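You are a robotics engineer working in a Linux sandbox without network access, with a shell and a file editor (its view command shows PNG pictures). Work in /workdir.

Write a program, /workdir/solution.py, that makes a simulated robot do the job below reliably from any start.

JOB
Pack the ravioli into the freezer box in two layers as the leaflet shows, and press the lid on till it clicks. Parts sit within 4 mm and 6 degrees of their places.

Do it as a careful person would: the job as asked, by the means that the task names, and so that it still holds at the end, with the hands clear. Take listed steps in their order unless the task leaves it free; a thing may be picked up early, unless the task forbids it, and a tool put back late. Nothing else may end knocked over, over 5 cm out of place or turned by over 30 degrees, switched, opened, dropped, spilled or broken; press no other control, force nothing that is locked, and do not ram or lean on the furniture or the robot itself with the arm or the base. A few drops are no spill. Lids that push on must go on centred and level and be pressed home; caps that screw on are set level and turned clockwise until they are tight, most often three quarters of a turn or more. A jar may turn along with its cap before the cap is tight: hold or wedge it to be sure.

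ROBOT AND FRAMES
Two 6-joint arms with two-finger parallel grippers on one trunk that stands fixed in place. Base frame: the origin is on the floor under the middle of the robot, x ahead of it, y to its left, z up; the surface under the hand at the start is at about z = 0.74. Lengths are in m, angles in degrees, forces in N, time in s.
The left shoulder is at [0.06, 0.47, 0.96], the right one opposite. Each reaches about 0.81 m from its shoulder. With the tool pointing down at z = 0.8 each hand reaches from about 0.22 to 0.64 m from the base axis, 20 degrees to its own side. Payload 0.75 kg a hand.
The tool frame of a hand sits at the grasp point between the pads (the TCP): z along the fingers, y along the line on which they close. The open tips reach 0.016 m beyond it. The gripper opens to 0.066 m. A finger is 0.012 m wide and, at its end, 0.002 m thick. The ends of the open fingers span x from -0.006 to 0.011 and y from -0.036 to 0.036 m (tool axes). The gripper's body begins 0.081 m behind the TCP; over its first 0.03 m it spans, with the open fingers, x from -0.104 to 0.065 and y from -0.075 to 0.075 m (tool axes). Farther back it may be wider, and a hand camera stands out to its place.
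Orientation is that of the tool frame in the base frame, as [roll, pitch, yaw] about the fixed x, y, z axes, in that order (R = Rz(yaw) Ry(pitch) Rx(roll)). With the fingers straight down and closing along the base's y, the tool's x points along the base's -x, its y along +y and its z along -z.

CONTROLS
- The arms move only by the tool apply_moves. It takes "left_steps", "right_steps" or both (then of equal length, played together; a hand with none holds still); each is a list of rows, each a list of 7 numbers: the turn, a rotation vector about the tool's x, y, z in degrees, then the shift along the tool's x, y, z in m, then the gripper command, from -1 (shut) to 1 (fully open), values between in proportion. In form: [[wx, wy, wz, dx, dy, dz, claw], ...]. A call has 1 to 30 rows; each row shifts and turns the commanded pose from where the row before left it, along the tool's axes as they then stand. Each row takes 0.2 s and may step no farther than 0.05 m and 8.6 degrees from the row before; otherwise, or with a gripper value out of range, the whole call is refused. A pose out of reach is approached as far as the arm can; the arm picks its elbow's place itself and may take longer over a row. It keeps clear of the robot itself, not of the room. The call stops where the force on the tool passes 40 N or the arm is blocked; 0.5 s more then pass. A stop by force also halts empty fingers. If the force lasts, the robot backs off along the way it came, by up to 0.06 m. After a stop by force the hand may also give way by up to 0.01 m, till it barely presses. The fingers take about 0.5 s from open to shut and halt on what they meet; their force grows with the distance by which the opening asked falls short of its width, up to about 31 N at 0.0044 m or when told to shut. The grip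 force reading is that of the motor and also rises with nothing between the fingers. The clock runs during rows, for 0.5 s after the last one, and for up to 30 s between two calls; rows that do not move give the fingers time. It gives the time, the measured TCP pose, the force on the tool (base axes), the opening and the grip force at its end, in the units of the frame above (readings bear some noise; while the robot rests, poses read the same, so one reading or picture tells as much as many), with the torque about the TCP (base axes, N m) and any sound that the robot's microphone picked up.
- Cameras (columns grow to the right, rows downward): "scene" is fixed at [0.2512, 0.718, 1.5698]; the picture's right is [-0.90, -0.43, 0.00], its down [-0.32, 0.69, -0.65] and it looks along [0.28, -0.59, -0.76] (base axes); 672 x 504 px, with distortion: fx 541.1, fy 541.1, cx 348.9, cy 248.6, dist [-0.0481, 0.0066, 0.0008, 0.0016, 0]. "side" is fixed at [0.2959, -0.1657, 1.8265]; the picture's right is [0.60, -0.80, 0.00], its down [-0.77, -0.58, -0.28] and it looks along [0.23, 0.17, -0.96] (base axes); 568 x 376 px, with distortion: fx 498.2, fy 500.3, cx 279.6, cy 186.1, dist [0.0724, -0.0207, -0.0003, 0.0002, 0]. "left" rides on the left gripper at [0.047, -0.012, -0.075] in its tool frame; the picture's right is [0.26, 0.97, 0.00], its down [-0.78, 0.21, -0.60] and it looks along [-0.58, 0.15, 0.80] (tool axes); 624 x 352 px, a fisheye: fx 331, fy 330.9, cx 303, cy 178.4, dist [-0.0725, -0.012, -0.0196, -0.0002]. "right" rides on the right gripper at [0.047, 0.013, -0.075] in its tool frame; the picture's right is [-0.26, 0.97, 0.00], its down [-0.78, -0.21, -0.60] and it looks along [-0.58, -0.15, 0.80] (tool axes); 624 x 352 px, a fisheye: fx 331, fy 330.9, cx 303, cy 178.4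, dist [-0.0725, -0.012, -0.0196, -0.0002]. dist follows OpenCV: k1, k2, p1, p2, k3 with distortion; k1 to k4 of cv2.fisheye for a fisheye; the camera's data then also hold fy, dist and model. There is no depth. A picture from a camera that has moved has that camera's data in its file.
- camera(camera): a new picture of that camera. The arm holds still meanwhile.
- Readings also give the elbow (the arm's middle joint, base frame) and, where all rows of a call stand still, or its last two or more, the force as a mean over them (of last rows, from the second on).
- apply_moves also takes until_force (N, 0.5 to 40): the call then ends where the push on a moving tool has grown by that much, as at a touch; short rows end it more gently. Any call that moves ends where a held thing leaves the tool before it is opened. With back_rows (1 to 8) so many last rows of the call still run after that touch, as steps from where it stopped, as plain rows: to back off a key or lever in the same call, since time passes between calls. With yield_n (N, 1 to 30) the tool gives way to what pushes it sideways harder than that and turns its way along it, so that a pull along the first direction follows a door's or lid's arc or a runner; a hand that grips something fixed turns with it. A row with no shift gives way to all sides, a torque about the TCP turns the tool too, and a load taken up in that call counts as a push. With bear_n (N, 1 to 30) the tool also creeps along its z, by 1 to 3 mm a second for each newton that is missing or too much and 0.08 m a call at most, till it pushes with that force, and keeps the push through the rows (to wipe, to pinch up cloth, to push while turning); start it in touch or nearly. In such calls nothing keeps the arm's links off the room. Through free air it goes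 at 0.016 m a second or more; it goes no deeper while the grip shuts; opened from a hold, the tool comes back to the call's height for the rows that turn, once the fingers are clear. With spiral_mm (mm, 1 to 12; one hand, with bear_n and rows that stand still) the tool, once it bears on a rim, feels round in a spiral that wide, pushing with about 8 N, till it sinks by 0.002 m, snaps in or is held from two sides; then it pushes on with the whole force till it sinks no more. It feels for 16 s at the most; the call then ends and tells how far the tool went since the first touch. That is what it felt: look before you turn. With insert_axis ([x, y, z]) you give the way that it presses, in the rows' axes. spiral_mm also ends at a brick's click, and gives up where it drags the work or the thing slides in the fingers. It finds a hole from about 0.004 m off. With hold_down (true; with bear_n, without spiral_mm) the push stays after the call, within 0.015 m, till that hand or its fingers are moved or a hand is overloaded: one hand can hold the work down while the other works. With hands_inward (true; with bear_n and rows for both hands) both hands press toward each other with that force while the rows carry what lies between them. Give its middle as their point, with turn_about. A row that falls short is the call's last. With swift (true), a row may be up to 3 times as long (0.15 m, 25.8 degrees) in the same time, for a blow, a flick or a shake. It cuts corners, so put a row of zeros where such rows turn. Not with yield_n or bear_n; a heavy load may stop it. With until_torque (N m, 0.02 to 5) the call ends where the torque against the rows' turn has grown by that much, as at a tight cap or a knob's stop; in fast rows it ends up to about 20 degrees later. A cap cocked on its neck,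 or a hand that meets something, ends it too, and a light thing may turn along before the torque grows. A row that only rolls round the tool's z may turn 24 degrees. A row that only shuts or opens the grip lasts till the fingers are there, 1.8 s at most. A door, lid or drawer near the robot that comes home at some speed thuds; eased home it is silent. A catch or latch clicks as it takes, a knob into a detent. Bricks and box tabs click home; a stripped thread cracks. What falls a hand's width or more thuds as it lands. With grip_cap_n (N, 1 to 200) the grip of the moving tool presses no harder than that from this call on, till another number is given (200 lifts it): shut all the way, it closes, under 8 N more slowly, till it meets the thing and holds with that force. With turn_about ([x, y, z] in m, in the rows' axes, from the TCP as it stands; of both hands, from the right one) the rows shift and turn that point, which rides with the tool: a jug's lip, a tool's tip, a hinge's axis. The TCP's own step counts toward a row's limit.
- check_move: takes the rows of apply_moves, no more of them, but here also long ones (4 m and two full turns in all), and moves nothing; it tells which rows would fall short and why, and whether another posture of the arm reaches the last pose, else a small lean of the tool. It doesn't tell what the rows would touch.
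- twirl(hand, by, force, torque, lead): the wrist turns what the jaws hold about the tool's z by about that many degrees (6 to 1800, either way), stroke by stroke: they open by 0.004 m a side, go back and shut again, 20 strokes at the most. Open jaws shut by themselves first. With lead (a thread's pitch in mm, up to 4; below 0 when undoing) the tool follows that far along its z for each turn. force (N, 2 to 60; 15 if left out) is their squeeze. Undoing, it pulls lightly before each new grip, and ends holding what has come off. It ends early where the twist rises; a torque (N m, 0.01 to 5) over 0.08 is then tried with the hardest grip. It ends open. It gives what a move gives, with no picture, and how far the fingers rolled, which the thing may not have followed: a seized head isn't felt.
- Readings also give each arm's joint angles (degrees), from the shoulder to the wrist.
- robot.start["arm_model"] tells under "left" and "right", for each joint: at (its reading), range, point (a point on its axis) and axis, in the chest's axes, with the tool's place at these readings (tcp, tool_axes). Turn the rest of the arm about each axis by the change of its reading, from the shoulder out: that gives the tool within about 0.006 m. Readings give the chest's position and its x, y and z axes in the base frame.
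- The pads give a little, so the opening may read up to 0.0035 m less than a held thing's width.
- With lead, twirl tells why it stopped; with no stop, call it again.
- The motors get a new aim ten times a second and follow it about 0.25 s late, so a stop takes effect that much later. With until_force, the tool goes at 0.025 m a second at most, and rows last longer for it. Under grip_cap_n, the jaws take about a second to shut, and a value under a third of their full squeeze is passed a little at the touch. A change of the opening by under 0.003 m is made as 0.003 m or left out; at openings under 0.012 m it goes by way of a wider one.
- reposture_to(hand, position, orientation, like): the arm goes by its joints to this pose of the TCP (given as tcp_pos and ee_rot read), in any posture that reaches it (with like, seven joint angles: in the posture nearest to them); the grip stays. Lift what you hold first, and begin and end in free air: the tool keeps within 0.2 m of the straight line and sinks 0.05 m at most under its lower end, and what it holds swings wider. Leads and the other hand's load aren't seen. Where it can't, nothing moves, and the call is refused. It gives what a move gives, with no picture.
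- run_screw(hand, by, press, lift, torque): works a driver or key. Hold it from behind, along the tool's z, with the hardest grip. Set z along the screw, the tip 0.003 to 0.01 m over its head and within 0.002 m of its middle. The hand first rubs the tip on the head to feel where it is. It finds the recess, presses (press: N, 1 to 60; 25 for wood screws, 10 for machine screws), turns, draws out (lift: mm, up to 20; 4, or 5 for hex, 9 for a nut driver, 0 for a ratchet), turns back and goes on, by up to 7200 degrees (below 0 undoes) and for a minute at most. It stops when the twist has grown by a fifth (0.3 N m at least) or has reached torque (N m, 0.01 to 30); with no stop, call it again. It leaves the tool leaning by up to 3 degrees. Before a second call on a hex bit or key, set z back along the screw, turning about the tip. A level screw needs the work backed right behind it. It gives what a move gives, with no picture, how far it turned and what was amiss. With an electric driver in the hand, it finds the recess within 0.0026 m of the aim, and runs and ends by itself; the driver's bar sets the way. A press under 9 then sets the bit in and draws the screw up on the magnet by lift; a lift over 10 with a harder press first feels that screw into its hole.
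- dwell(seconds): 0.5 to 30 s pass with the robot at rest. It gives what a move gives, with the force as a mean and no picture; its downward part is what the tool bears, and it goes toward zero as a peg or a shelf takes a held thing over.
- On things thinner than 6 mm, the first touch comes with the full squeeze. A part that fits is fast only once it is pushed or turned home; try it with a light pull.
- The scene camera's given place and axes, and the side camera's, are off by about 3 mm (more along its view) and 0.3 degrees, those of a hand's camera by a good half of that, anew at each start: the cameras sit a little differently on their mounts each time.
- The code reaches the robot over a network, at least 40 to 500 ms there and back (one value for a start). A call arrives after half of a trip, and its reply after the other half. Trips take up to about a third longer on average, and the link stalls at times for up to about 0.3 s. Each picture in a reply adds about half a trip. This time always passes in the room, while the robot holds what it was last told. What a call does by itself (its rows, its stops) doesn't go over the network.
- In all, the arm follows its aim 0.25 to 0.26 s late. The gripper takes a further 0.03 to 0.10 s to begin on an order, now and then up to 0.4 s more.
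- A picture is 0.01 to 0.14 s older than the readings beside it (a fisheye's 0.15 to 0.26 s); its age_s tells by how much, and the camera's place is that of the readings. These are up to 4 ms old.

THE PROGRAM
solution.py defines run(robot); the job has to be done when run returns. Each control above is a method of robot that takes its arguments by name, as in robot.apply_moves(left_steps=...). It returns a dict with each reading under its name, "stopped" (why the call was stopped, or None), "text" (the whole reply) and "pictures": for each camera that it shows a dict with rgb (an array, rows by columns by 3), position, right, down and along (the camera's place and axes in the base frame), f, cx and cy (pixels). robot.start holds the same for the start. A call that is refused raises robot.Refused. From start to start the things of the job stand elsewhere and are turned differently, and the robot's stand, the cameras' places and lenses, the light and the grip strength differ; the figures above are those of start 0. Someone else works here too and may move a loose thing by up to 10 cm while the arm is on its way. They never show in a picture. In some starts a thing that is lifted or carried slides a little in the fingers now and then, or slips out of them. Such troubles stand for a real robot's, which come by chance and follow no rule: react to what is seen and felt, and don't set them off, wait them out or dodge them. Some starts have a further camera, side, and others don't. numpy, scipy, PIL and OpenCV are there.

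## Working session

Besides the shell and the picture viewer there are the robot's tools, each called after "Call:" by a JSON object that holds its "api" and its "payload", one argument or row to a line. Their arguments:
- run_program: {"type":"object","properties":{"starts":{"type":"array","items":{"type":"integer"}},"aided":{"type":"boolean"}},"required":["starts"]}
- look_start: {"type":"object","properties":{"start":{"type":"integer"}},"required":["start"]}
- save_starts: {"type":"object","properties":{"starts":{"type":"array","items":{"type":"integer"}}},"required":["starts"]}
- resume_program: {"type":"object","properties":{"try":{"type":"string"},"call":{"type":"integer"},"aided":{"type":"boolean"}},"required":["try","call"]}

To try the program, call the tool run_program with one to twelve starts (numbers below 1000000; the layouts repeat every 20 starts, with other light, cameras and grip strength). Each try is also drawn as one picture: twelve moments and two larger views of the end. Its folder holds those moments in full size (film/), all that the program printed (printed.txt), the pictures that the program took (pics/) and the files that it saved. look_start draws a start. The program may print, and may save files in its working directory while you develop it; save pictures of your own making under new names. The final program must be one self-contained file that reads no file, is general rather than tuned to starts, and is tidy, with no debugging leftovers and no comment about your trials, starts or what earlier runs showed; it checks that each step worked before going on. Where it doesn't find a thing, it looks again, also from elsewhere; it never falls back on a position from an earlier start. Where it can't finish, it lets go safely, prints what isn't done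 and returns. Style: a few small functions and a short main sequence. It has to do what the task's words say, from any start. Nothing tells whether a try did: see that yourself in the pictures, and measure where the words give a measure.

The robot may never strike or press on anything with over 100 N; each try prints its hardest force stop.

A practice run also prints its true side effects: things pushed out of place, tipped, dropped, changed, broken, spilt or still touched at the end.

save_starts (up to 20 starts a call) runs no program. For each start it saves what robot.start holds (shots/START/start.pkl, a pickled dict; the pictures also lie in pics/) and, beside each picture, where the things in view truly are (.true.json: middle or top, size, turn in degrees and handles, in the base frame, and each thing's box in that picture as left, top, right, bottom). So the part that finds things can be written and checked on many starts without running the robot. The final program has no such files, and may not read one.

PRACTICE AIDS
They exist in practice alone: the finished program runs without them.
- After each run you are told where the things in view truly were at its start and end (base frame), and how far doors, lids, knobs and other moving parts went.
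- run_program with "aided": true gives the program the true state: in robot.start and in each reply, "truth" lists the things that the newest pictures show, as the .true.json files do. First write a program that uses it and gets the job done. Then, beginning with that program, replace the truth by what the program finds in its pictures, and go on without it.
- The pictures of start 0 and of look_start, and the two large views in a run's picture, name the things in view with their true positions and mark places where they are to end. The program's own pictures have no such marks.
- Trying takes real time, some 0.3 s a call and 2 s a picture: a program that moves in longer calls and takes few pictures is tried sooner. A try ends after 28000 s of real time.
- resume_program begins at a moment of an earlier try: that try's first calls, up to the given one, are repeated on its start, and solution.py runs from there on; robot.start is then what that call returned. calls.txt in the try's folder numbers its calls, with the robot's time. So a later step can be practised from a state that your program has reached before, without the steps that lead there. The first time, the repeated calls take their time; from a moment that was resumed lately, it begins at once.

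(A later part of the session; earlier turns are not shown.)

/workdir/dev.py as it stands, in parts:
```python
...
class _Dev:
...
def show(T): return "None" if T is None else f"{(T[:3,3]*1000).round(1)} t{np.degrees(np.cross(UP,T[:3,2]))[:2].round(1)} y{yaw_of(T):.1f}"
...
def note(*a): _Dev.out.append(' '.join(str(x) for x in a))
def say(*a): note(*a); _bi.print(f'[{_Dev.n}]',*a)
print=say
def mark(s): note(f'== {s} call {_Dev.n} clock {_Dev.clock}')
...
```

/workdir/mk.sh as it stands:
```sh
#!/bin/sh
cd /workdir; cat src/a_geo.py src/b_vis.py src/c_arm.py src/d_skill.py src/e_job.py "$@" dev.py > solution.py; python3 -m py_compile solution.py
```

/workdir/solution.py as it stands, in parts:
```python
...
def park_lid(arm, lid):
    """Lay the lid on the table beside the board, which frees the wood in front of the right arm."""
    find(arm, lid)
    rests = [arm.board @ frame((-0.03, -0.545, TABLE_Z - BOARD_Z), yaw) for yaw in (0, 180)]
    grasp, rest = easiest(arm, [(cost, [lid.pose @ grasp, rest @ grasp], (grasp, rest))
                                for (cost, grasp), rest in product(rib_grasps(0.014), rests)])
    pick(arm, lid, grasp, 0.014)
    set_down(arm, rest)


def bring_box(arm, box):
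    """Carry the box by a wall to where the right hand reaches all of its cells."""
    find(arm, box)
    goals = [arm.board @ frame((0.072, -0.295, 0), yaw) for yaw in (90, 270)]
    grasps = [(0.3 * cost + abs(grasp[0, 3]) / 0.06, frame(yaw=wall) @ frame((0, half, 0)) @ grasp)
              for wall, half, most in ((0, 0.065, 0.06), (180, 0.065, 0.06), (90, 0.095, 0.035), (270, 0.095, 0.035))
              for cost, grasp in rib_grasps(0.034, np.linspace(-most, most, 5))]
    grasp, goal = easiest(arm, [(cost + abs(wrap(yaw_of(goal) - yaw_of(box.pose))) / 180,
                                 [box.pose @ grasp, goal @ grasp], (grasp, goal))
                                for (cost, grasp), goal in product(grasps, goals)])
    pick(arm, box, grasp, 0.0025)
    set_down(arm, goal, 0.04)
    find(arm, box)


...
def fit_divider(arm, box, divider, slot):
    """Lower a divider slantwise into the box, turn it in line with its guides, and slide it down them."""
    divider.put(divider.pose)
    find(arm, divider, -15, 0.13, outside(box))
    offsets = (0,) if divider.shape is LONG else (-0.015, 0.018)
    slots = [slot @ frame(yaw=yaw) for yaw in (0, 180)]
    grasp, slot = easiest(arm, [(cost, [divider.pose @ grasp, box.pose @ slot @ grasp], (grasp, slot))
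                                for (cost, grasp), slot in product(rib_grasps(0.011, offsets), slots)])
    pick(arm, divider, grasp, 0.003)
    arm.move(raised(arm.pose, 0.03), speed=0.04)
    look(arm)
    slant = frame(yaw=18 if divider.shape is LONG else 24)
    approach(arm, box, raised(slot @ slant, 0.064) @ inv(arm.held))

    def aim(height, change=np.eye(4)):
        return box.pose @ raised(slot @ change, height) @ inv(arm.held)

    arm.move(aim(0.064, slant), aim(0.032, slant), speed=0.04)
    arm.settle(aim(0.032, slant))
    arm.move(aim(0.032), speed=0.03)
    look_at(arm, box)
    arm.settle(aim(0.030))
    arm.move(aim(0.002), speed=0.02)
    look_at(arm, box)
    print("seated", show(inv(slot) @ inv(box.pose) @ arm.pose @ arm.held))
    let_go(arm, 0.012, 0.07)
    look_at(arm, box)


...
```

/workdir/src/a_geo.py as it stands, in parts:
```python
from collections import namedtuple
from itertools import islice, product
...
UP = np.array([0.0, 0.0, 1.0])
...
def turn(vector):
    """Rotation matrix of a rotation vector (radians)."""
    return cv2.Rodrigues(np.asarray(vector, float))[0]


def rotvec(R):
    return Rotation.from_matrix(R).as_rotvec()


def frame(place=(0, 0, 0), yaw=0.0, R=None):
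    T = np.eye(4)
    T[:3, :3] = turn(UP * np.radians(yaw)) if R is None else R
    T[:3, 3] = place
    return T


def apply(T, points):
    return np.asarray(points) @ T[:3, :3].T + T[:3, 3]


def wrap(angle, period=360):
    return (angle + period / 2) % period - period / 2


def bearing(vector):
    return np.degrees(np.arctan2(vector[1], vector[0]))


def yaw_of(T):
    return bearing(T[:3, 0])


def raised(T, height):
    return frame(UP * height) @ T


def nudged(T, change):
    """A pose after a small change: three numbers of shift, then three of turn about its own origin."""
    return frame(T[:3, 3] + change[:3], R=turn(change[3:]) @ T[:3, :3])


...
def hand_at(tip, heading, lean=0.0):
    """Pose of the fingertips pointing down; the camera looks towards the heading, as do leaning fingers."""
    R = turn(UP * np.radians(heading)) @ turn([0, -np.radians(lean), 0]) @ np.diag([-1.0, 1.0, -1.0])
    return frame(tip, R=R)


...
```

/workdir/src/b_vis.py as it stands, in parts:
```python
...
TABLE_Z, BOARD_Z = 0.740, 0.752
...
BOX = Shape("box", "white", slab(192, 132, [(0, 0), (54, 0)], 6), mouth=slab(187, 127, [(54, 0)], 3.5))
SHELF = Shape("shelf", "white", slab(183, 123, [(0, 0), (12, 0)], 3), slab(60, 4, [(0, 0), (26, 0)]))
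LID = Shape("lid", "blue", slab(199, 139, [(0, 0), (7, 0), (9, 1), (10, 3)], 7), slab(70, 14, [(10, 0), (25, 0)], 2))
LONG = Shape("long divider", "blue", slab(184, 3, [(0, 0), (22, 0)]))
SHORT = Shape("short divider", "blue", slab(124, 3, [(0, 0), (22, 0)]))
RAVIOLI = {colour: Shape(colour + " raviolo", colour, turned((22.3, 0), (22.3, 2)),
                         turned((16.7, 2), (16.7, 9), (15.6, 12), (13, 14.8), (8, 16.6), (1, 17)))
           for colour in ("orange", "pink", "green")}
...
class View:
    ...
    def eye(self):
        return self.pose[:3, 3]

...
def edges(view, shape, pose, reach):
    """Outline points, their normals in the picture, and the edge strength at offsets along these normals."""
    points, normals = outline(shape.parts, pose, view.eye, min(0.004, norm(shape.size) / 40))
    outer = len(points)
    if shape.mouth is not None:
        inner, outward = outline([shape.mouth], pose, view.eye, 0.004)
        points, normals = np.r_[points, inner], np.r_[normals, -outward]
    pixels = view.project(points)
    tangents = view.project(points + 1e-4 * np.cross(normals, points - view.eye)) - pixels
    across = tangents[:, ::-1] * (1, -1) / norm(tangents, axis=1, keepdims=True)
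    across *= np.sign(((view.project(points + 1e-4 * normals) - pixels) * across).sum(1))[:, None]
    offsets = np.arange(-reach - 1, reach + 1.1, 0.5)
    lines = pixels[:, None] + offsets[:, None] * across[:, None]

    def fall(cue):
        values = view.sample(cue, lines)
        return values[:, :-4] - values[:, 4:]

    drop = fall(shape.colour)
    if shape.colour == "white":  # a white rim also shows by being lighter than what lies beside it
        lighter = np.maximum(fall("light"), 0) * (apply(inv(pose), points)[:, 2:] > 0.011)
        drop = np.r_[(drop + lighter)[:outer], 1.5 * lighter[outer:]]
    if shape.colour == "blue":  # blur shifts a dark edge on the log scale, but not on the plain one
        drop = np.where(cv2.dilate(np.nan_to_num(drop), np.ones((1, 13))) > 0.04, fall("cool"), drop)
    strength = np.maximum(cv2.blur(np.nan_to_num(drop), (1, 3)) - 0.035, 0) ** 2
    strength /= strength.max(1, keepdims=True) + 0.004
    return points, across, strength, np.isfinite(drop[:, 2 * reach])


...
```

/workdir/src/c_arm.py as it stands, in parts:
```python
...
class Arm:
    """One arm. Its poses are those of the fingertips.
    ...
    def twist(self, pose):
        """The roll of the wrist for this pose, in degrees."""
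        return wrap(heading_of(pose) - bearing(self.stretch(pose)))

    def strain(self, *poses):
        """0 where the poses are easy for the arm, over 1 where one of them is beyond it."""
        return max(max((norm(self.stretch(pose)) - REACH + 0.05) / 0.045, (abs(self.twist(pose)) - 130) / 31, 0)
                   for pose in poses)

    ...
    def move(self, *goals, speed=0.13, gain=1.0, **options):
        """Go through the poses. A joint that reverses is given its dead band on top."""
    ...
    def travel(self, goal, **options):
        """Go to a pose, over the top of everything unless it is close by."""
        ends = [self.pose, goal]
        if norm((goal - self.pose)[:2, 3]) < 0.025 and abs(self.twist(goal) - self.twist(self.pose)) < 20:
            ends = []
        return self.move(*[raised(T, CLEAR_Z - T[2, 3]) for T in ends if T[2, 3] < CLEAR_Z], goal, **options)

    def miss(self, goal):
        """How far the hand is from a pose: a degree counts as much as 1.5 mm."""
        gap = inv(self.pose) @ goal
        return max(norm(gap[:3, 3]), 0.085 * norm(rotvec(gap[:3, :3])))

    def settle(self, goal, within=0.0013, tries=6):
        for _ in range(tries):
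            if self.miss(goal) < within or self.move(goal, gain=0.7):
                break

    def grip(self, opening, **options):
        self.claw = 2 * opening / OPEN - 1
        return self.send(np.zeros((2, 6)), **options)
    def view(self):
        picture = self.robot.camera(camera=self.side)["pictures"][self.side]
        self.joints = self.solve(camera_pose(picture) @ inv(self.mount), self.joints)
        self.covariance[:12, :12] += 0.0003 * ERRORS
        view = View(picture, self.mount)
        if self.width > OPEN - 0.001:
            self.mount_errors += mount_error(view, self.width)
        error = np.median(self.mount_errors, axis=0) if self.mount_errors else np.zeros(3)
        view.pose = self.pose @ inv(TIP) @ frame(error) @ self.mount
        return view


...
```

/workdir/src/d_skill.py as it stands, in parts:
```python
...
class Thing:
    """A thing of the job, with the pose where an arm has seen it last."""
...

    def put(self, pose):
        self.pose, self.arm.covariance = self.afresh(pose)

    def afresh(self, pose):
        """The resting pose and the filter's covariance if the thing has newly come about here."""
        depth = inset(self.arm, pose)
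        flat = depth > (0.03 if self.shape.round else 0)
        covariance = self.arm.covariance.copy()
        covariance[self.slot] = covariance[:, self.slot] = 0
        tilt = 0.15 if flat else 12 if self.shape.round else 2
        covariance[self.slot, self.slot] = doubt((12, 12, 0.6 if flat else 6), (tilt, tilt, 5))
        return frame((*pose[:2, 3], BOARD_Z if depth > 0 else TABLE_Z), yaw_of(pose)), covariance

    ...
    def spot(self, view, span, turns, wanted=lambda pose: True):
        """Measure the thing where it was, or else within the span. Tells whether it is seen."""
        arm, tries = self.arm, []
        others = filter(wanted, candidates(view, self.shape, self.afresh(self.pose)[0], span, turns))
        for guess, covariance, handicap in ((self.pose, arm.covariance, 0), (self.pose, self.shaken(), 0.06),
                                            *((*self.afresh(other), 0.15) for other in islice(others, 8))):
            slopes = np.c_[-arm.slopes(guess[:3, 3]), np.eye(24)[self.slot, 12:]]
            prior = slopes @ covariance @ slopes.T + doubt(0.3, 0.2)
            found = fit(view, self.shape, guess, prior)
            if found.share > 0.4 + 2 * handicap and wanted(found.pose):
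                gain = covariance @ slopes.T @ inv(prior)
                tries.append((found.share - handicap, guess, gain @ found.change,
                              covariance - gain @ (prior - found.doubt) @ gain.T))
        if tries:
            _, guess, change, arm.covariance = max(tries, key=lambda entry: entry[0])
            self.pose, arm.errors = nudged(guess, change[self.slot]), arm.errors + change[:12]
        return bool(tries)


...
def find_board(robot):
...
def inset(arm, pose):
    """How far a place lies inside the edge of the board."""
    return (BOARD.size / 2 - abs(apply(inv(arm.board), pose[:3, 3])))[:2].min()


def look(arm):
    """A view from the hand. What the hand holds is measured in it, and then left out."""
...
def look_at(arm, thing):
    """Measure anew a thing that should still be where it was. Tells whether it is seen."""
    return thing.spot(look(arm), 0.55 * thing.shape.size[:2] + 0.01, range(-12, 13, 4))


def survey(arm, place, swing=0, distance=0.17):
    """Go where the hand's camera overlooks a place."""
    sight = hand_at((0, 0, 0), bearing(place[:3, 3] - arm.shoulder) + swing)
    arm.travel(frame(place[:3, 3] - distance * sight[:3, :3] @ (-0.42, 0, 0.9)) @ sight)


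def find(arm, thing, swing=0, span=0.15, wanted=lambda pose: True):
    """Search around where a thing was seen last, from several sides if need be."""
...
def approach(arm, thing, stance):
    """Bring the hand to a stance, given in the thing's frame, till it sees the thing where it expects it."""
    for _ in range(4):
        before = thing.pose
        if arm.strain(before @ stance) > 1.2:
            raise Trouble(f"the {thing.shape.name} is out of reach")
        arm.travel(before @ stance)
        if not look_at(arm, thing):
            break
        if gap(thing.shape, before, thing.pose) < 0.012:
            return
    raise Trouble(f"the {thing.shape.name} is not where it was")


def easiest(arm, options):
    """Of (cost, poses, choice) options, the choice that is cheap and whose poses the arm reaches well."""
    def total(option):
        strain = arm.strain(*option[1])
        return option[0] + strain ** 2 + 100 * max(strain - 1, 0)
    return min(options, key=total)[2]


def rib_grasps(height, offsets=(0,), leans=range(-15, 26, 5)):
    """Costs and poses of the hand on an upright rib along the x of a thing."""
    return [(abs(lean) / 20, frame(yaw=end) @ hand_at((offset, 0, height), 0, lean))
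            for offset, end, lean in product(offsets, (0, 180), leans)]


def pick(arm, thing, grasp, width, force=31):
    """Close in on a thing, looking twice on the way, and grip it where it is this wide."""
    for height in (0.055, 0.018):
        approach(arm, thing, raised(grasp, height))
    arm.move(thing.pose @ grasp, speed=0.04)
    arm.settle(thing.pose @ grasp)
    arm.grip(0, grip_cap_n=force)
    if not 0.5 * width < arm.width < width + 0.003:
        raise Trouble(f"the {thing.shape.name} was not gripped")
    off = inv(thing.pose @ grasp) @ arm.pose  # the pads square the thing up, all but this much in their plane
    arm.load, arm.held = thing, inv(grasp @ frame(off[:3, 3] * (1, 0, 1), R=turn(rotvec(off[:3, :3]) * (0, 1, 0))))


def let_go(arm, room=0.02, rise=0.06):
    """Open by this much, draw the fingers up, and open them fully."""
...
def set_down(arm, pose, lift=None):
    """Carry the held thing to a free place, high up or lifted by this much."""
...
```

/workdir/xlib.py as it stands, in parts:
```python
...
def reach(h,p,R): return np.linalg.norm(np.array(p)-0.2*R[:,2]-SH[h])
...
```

```bash
cd /workdir && python3 - <<'E'
s=open('src/b_vis.py').read()
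s=s.replace('np.maximum(fall("light"), 0) *','np.maximum(2 * fall("light"), 0) *')
open('src/b_vis.py','w').write(s)
s=open('src/a_geo.py').read()
s=s.replace("from collections import","import time\nfrom collections import")
s=s.replace('''def nudged(''','''def upright(T):
    return frame(T[:3, 3], yaw_of(T))


def nudged(''')
open('src/a_geo.py','w').write(s)
s=open('src/c_arm.py').read()
s=s.replace('''        picture = self.robot.camera(''','''        time.sleep(0.3)  # a picture is older than its readings, so the arm must have been at rest
        picture = self.robot.camera(''')
s=s.replace('''    def miss(self, goal):
        """How far the hand is from a pose: a degree counts as much as 1.5 mm."""
        gap = inv(self.pose) @ goal
        return max(norm(gap[:3, 3]), 0.085 * norm(rotvec(gap[:3, :3])))

    def settle(self, goal, within=0.0013, tries=6):
        for _ in range(tries):
            if self.miss(goal) < within or self.move(goal, gain=0.7):
                break
''','''    def miss(self, goal):
        """How far the hand is from a pose: height counts less, and a degree as much as 1.5 mm."""
        pose = self.pose
        return max(norm((goal - pose)[:3, 3] * (1, 1, 0.6)), 0.085 * norm(rotvec(pose[:3, :3].T @ goal[:3, :3])))

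    def ease(self, goal, within=0.0012, tries=5):
        """Go slowly to a pose, and correct what the soft joints have left."""
        self.move(goal, speed=0.04)
        for _ in range(tries):
            if self.miss(goal) < within or self.move(goal, gain=0.7):
                break
''')
open('src/c_arm.py','w').write(s)
s=open('src/d_skill.py').read()
s=s.replace("if found.share > 0.4 + 2 * handicap and","if found.share > 0.28 + 2.2 * handicap and")
s=s.replace("""        if arm.strain(before @ stance) > 1.2:""","""        if arm.strain(upright(before) @ stance) > 1.2:""").replace("arm.travel(before @ stance)","arm.travel(upright(before) @ stance)")
s=s.replace('''    arm.move(thing.pose @ grasp, speed=0.04)
    arm.settle(thing.pose @ grasp)
''','''    arm.ease(upright(thing.pose) @ grasp)
''')
s=s.replace("    off = inv(thing.pose @ grasp) @ arm.pose  #","    off = inv(thing.pose @ grasp) @ arm.pose  #")
open('src/d_skill.py','w').write(s)
E
cat > src/e_job.py <<'E'
# ---------------------------------------------------------------- the steps of the job

FLOOR, SHELF_REST, SHELF_FLOOR, RIM = 0.004, 0.026, 0.028, 0.054  # heights in the box


def park_lid(arm, lid):
    """Lay the lid on the table beside the board, which frees the wood in front of the right arm."""
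    find(arm, lid)
    rests = [arm.board @ frame((-0.03, -0.545, TABLE_Z - BOARD_Z), yaw) for yaw in (0, 180)]
    grasp, rest = easiest(arm, [(cost, [lid.pose @ grasp, rest @ grasp], (grasp, rest))
                                for (cost, grasp), rest in product(rib_grasps(0.014), rests)])
    pick(arm, lid, grasp, 0.014)
    set_down(arm, rest)


def bring_box(arm, box):
    """Carry the box by a wall to where the right hand reaches all of its cells."""
    find(arm, box)
    goals = [arm.board @ frame((0.072, -0.295, 0), yaw) for yaw in (90, 270)]
    grasps = [(0.3 * cost + abs(grasp[0, 3]) / 0.06, frame(yaw=wall) @ frame((0, half, 0)) @ grasp)
              for wall, half, most in ((0, 0.065, 0.06), (180, 0.065, 0.06), (90, 0.095, 0.035), (270, 0.095, 0.035))
              for cost, grasp in rib_grasps(0.034, np.linspace(-most, most, 5))]
    grasp, goal = easiest(arm, [(cost + abs(wrap(yaw_of(goal) - yaw_of(box.pose))) / 180,
                                 [box.pose @ grasp, goal @ grasp], (grasp, goal))
                                for (cost, grasp), goal in product(grasps, goals)])
    pick(arm, box, grasp, 0.0025)
    set_down(arm, goal, 0.04)
    find(arm, box)


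def outside(box):
    return lambda pose: (abs(apply(inv(box.pose), pose[:3, 3])) > BOX.size / 2 + 0.01)[:2].any()


def take_for(arm, box, thing, grasps, place, width):
    """Pick a thing up so that the hand also reaches its place in the box. Gives that place, either way round."""
    places = [place @ frame(yaw=yaw) for yaw in (0, 180)]
    grasp, place = easiest(arm, [(cost, [thing.pose @ grasp, box.pose @ place @ grasp], (grasp, place))
                                 for (cost, grasp), place in product(grasps, places)])
    pick(arm, thing, grasp, width)
    arm.move(raised(arm.pose, 0.03), speed=0.04)
    look(arm)
    return place


def fit_divider(arm, box, divider, slot):
    """Lower a divider slantwise into the box, turn it in line with its guides, and slide it down them."""
    divider.put(divider.pose)
    find(arm, divider, -15, 0.13, outside(box))
    slot = take_for(arm, box, divider, rib_grasps(0.011, (0,) if divider.shape is LONG else (-0.015, 0.018)), slot, 0.003)
    slant = frame(yaw=18 if divider.shape is LONG else 24)

    def aim(height, change=np.eye(4)):
        return raised(slot @ change, height) @ inv(arm.held)

    back = -0.06 * np.cross(aim(0)[:3, 1], UP)
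    approach(arm, box, frame(back) @ aim(0.07))
    approach(arm, box, aim(0.06, slant))
    arm.ease(box.pose @ aim(0.055, slant), 0.002)
    arm.move(box.pose @ aim(0.034, slant), box.pose @ aim(0.032), speed=0.04)
    look_at(arm, box)
    arm.ease(box.pose @ aim(0.026))
    arm.move(box.pose @ aim(0), speed=0.02)
    look_at(arm, box)
    print("seated", show(inv(slot) @ inv(box.pose) @ arm.pose @ arm.held))
    let_go(arm, 0.012, 0.07)
    look_at(arm, box)


def dome_grasps(pose, leans):
    """Poses of the hand on a raviolo, in the base frame."""
    return [hand_at(pose[:3, 3] + UP * 0.005, heading, lean) for heading, lean in product(range(0, 360, 10), leans)]


def release_pose(arm, place, heading, lean):
    """Cost and pose of the hand that has the lowest edge of the held raviolo at the height of a place."""
    hand = hand_at((0, 0, 0), heading, lean)
    tilt = norm((hand @ arm.held)[:2, 2])
    return 6 * tilt, frame(place - (hand @ arm.held)[:3, 3] + UP * 0.023 * tilt) @ hand


def ferry(arm, shape, relay):
    """Bring a raviolo from the left half of the board to the place that both hands reach."""
    area = arm.board @ frame((0.03, 0.31, 0))
    raviolo = Thing(arm, shape, area)
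    find(arm, raviolo, 0, 0.3, lambda pose: (abs(apply(inv(area), pose[:3, 3]))[:2] < (0.3, 0.34)).all())
    approach(arm, raviolo, inv(upright(raviolo.pose)) @ hand_at(raviolo.pose[:3, 3] + UP * 0.08, bearing(raviolo.pose[:3, 3] - arm.shoulder), 30) @ frame((0.02, 0, 0)))

    def cost(grasp):  # at the board's edge, both fingers should be equally far from it
        depths = np.clip([inset(arm, grasp @ frame((0, side, 0))) for side in (-0.035, 0.035)], -0.02, 0.02)
        return abs(depths[0] - depths[1]) / 0.01 + abs(grasp[2, 0] + 0.3) / 0.3 + abs(arm.twist(grasp)) / 90

    grasp = easiest(arm, [(cost(grasp), [grasp], grasp) for grasp in dome_grasps(raviolo.pose, range(0, 31, 5))])
    pick(arm, raviolo, inv(upright(raviolo.pose)) @ grasp, 0.034, 3)
    arm.move(raised(arm.pose, 0.03), speed=0.04)
    look(arm)
    options = [release_pose(arm, relay + UP * 0.001, bearing(relay - arm.shoulder) + swing, lean)
               for swing, lean in product((-15, 0, 15), range(0, 36, 3))]
    goal = easiest(arm, [(cost, [goal], goal) for cost, goal in options])
    arm.travel(raised(goal, 0.02))
    arm.move(goal, speed=0.04)
    let_go(arm, 0.015, 0.04)
    survey(arm, area, 0, 0.23)


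def lay_raviolo(arm, box, raviolo, cell):
    """Put a raviolo into a cell, with the hand leaning away from the walls."""
    grasp = easiest(arm, [(0, [grasp], grasp) for grasp in dome_grasps(raviolo.pose, [-17])])
    pick(arm, raviolo, inv(upright(raviolo.pose)) @ grasp, 0.034, 3)
    arm.move(raised(arm.pose, 0.03), speed=0.04)
    look(arm)
    inward = bearing(-np.sign(cell))
    drop = 0.004 if cell[2] < SHELF_REST else 0.001
    swings = range(-9, 10, 3) if cell[0] else range(-30, 31, 5)
    heading = easiest(arm, [(abs(swing) / 30, [box.pose @ hand_at(cell, inward + swing, -17)], inward + swing) for swing in swings])

    def aim(height):
        return release_pose(arm, cell + UP * height, heading, -17)[1]

    approach(arm, box, aim(0.062 - cell[2]))
    arm.move(box.pose @ aim(drop + 0.02), speed=0.04)
    arm.ease(box.pose @ aim(drop), tries=2)
    print("at", show(frame(-cell) @ inv(box.pose) @ arm.pose @ arm.held))
    let_go(arm, 0.005, 0.065)
    look_at(arm, box)
    look_at(arm, raviolo)
    print("laid", show(frame(-cell) @ inv(box.pose) @ raviolo.pose))


E
python3 - <<'E'
s=open('/workdir/src/d_skill.py').read()
s=s.replace('''    off = inv(thing.pose @ grasp) @ arm.pose  # the pads square the thing up, all but this much in their plane
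    arm.load, arm.held = thing, inv(grasp @ frame(off[:3, 3] * (1, 0, 1), R=turn(rotvec(off[:3, :3]) * (0, 1, 0))))
''','''    off = inv(arm.pose) @ thing.pose @ grasp  # the pads square the thing up, all but this much in their plane
    arm.load, arm.held = thing, frame(off[:3, 3] * (1, 0, 1), R=turn(rotvec(off[:3, :3]) * (0, 1, 0))) @ inv(grasp)
''')
s=s.replace('''    def put(self, pose):
        self.pose, self.arm.covariance = self.afresh(pose)

    def afresh(self, pose):''','''    def put(self, pose, floor=None):
        """Note that the thing is now about here, on the board or the table unless another floor is given."""
        self.floor = floor
        self.pose, self.arm.covariance = self.afresh(pose)

    def afresh(self, pose):''')
s=s.replace("return frame((*pose[:2, 3], BOARD_Z if depth > 0 else TABLE_Z), yaw_of(pose)), covariance","return frame((*pose[:2, 3], self.floor or (BOARD_Z if depth > 0 else TABLE_Z)), yaw_of(pose)), covariance")
open('/workdir/src/d_skill.py','w').write(s)
s=open('/workdir/src/e_job.py').read()
s=s.replace('''    look_at(arm, box)
    look_at(arm, raviolo)
''','''    look_at(arm, box)
    raviolo.put(raviolo.pose, BOARD_Z + cell[2])
    look_at(arm, raviolo)
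''')
open('/workdir/src/e_job.py','w').write(s)
E
cat > e.py <<'E'
def inbox():
    T=_Dev.truth or []; B=[t for t in T if t['name']=='freezer box']
    if not B: return
    b=frame(np.array(B[0]['centre'])-UP*0.027,B[0]['yaw'])
    for t in T:
        p=apply(inv(b),t['centre'])
        if (abs(p[:2])<(0.1,0.07)).all() and t is not B[0]: note('   INBOX',t['name'],(p*1000).round(1),'tilt',t['tilt'])
def run(robot):
    board=find_board(robot)
    L,R=Arm(robot,'left',board),Arm(robot,'right',board)
    survey(L,board@frame((0.03,0.31,0)),0,0.23)
    lid=Thing(R,LID,board@frame((0.06,-0.26,0),90)); box=Thing(R,BOX,board@frame((0.04,0,0),90))
    def retry(f,*a):
        for k in range(3):
            try: return f(*a)
            except Trouble as t:
                say('TROUBLE',t); let_go(a[0])
    retry(park_lid,R,lid); mark('lid parked')
    retry(bring_box,R,box); mark('box brought')
    fit_divider(R,box,Thing(R,LONG,R.board@frame((-0.125,0,0),90)),frame((0,0,FLOOR))); mark('long')
    fit_divider(R,box,Thing(R,SHORT,R.board@frame((-0.08,-0.078,0),90)),frame((-0.031,0,FLOOR),90)); mark('short1')
    fit_divider(R,box,Thing(R,SHORT,R.board@frame((-0.08,0.078,0),90)),frame((0.031,0,FLOOR),90)); mark('short2'); inbox()
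    spots=[apply(board,p) for p in((-0.125,0,0),(-0.08,-0.078,0),(-0.08,0.078,0))]
    relay=min(spots,key=lambda p:max(norm(p-a.shoulder) for a in(L,R)))
    for x,y in product((-0.062,0,0.062),(-0.032,0.032)):
        retry(ferry,L,RAVIOLI['orange'],relay); mark('ferried')
        lay_raviolo(R,box,Thing(R,RAVIOLI['orange'],frame(relay)),np.array([x,y,FLOOR])); mark('laid')
    find(R,box); inbox()
    shelf=Thing(R,SHELF,board@frame((-0.07,-0.26,0),90)); find(R,shelf,0,0.12,outside(box))
    place=take_for(R,box,shelf,rib_grasps(0.011),frame((0,0,SHELF_REST)),0.004); mark('shelf held')
    for d in((0,0.06,0.04),(0,0.1,0.06),(0,0.15,0.09),(-0.07,0.1,0.06),(0.07,0.1,0.06),(0,-0.08,0.05)):
        g=box.pose@frame(d)@place@inv(R.held)
        if R.strain(g)<1: R.travel(g); look_at(R,box)
E
./mk.sh e.py
```

```text
(no output)
```

Call:
{"api": "run_program", "payload": {
  "starts": [0,5],
  "aided": true
}}

```text
start 0: the program ran to its end; ended at 325 s after 194 calls; force stops 0; side effects: fb raviolo00 is still touched; picture: runs/012_start0/film.png
truly, at the start (base frame, m): freezer box middle [0.575, 0.0, 0.779], turned -90.0 degrees; long divider middle [0.4, 0.0, 0.763], turned -90.0 degrees; short divider middle [0.445, 0.078, 0.763], turned -90.0 degrees; short divider middle [0.445, -0.078, 0.763], turned -90.0 degrees; box shelf middle [0.447, -0.26, 0.765], turned -88.0 degrees; orange raviolo middle [0.489, 0.452, 0.757], turned -160.0 degrees; orange raviolo middle [0.544, 0.244, 0.761], turned 120.0 degrees; orange raviolo middle [0.735, 0.334, 0.749], turned -34.0 degrees; orange raviolo middle [0.629, 0.168, 0.761], turned -177.0 degrees; orange raviolo middle [0.524, 0.355, 0.761], turned -66.0 degrees; orange raviolo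 middle [0.605, 0.321, 0.761], turned 90.0 degrees; green raviolo middle [0.382, 0.254, 0.761], turned 86.0 degrees; pink raviolo middle [0.516, 0.16, 0.761], turned -31.0 degrees; green raviolo middle [0.65, 0.248, 0.761], turned -51.0 degrees; green raviolo middle [0.388, 0.178, 0.761], turned -20.0 degrees; pink raviolo middle [0.378, 0.366, 0.761], turned 53.0 degrees
truly, at the end (base frame, m): freezer box middle [0.579, -0.303, 0.779], turned -91.0 degrees; long divider middle [0.579, -0.303, 0.767], turned -91.0 degrees; short divider middle [0.58, -0.271, 0.767], turned 179.0 degrees; short divider middle [0.577, -0.333, 0.767], turned 179.0 degrees; box shelf middle [0.446, -0.26, 0.765], turned -88.0 degrees; orange raviolo middle [0.39, -0.004, 0.761], turned -125.0 degrees; orange raviolo middle [0.544, 0.244, 0.761], turned 120.0 degrees; orange raviolo middle [0.735, 0.334, 0.749], turned -34.0 degrees; orange raviolo middle [0.629, 0.168, 0.761], turned -177.0 degrees; orange raviolo middle [0.443, 0.339, 0.761], turned -85.0 degrees; orange raviolo middle [0.609, -0.364, 0.765], turned 12.0 degrees; green raviolo middle [0.382, 0.254, 0.761], turned 86.0 degrees; pink raviolo middle [0.516, 0.16, 0.761], turned -31.0 degrees; green raviolo middle [0.65, 0.248, 0.761], turned -51.0 degrees; green raviolo middle [0.388, 0.178, 0.761], turned -20.0 degrees; pink raviolo middle [0.378, 0.366, 0.761], turned 54.0 degrees
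[60] seated [-0.9  0.4  1. ] t[0.  0.2] y0.4
[84] seated [1.2 0.  0.1] t[ 0.1 -0. ] y0.3
[110] seated [1.6 1.  0.8] t[0.  0.1] y-0.4
[118] TROUBLE the orange raviolo is not where it was
[160] at [0.6 0.5 2.9] t[ 0.1 -0.2] y-135.2
[165] laid [2.  0.7 0. ] t[0.  0.1] y-135.8
[194] Traceback (most recent call last):
  File "solution.py", line 852, in run
    try: _run(_Proxy(robot))
         ~~~~^^^^^^^^^^^^^^^
  File "solution.py", line 786, in run
    lay_raviolo(R,box,Thing(R,RAVIOLI['orange'],frame(relay)),np.array([x,y,FLOOR])); mark('laid')
    ~~~~~~~~~~~^^^^^^^^^^^^^^^^^^^^^^^^^^^^^^^^^^^^^^^^^^^^^^^^^^^^^^^^^^^^^^^^^^^^^
  File "solution.py", line 738, in lay_raviolo
    pick(arm, raviolo, inv(upright(raviolo.pose)) @ grasp, 0.034, 3)
    ~~~~^^^^^^^^^^^^^^^^^^^^^^^^^^^^^^^^^^^^^^^^^^^^^^^^^^^^^^^^^^^^
  File "solution.py", line 604, in pick
    raise Trouble(f"the {thing.shape.name} was not gripped")
<run_path>.Trouble: the orange raviolo was not gripped

[194] END clock 325.0

start 5: the program ran to its end; ended at 259 s after 166 calls; force stops 0; side effects: none; picture: runs/012_start5/film.png
truly, at the start (base frame, m): freezer box middle [0.459, -0.087, 0.779], turned 78.0 degrees; long divider middle [0.3, -0.05, 0.763], turned -90.0 degrees; short divider middle [0.345, 0.028, 0.763], turned -90.0 degrees; short divider middle [0.345, -0.128, 0.763], turned -90.0 degrees; box shelf middle [0.347, -0.31, 0.765], turned -88.0 degrees; orange raviolo middle [0.283, 0.308, 0.761], turned 160.0 degrees; orange raviolo middle [0.392, 0.311, 0.761], turned 13.0 degrees; orange raviolo middle [0.56, 0.423, 0.749], turned 121.0 degrees; orange raviolo middle [0.557, 0.093, 0.761], turned 72.0 degrees; orange raviolo middle [0.474, 0.274, 0.761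], turned -66.0 degrees; orange raviolo middle [0.632, 0.221, 0.749], turned 7.0 degrees; green raviolo middle [0.315, 0.22, 0.761], turned -135.0 degrees; pink raviolo middle [0.396, 0.119, 0.761], turned -26.0 degrees; green raviolo middle [0.55, 0.198, 0.761], turned -51.0 degrees; green raviolo middle [0.285, 0.104, 0.761], turned -23.0 degrees; pink raviolo middle [0.462, 0.385, 0.761], turned 143.0 degrees
truly, at the end (base frame, m): freezer box middle [0.493, -0.353, 0.779], turned 88.0 degrees; long divider middle [0.493, -0.352, 0.767], turned -92.0 degrees; short divider middle [0.494, -0.321, 0.767], turned 178.0 degrees; short divider middle [0.492, -0.383, 0.767], turned 178.0 degrees; box shelf middle [0.347, -0.31, 0.765], turned -88.0 degrees; orange raviolo middle [0.283, 0.308, 0.761], turned 160.0 degrees; orange raviolo middle [0.392, 0.311, 0.761], turned 13.0 degrees; orange raviolo middle [0.56, 0.423, 0.749], turned 121.0 degrees; orange raviolo middle [0.557, 0.093, 0.761], turned 72.0 degrees; orange raviolo middle [0.474, 0.274, 0.761], turned -62.0 degrees; orange raviolo middle [0.632, 0.221, 0.749], turned 7.0 degrees; green raviolo middle [0.315, 0.22, 0.761], turned -134.0 degrees; pink raviolo middle [0.396, 0.119, 0.761], turned -26.0 degrees; green raviolo middle [0.55, 0.198, 0.761], turned -51.0 degrees; green raviolo middle [0.285, 0.104, 0.761], turned -23.0 degrees; pink raviolo middle [0.462, 0.385, 0.761], turned 143.0 degrees
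[61] seated [0.8 0.4 0.5] t[-0.3  0.1] y0.1
[88] seated [-0.2  0.7  0.3] t[ 0.  -0.1] y0.0
[119] seated [-1.4  0.2 -0.2] t[0.1 0.2] y-0.1
[133] TROUBLE the orange raviolo was not gripped
[147] TROUBLE the orange raviolo was not gripped
[161] TROUBLE the orange raviolo was not gripped
[166] tion.py", line 786, in run
    lay_raviolo(R,box,Thing(R,RAVIOLI['orange'],frame(relay)),np.array([x,y,FLOOR])); mark('laid')
    ~~~~~~~~~~~^^^^^^^^^^^^^^^^^^^^^^^^^^^^^^^^^^^^^^^^^^^^^^^^^^^^^^^^^^^^^^^^^^^^^
  File "solution.py", line 738, in lay_raviolo
    pick(arm, raviolo, inv(upright(raviolo.pose)) @ grasp, 0.034, 3)
    ~~~~^^^^^^^^^^^^^^^^^^^^^^^^^^^^^^^^^^^^^^^^^^^^^^^^^^^^^^^^^^^^
  File "solution.py", line 600, in pick
    approach(arm, thing, raised(grasp, height))
    ~~~~~~~~^^^^^^^^^^^^^^^^^^^^^^^^^^^^^^^^^^^
  File "solution.py", line 580, in approach
    raise Trouble(f"the {thing.shape.name} is not where it was")
<run_path>.Trouble: the orange raviolo is not where it was

[166] END clock 258.2
```

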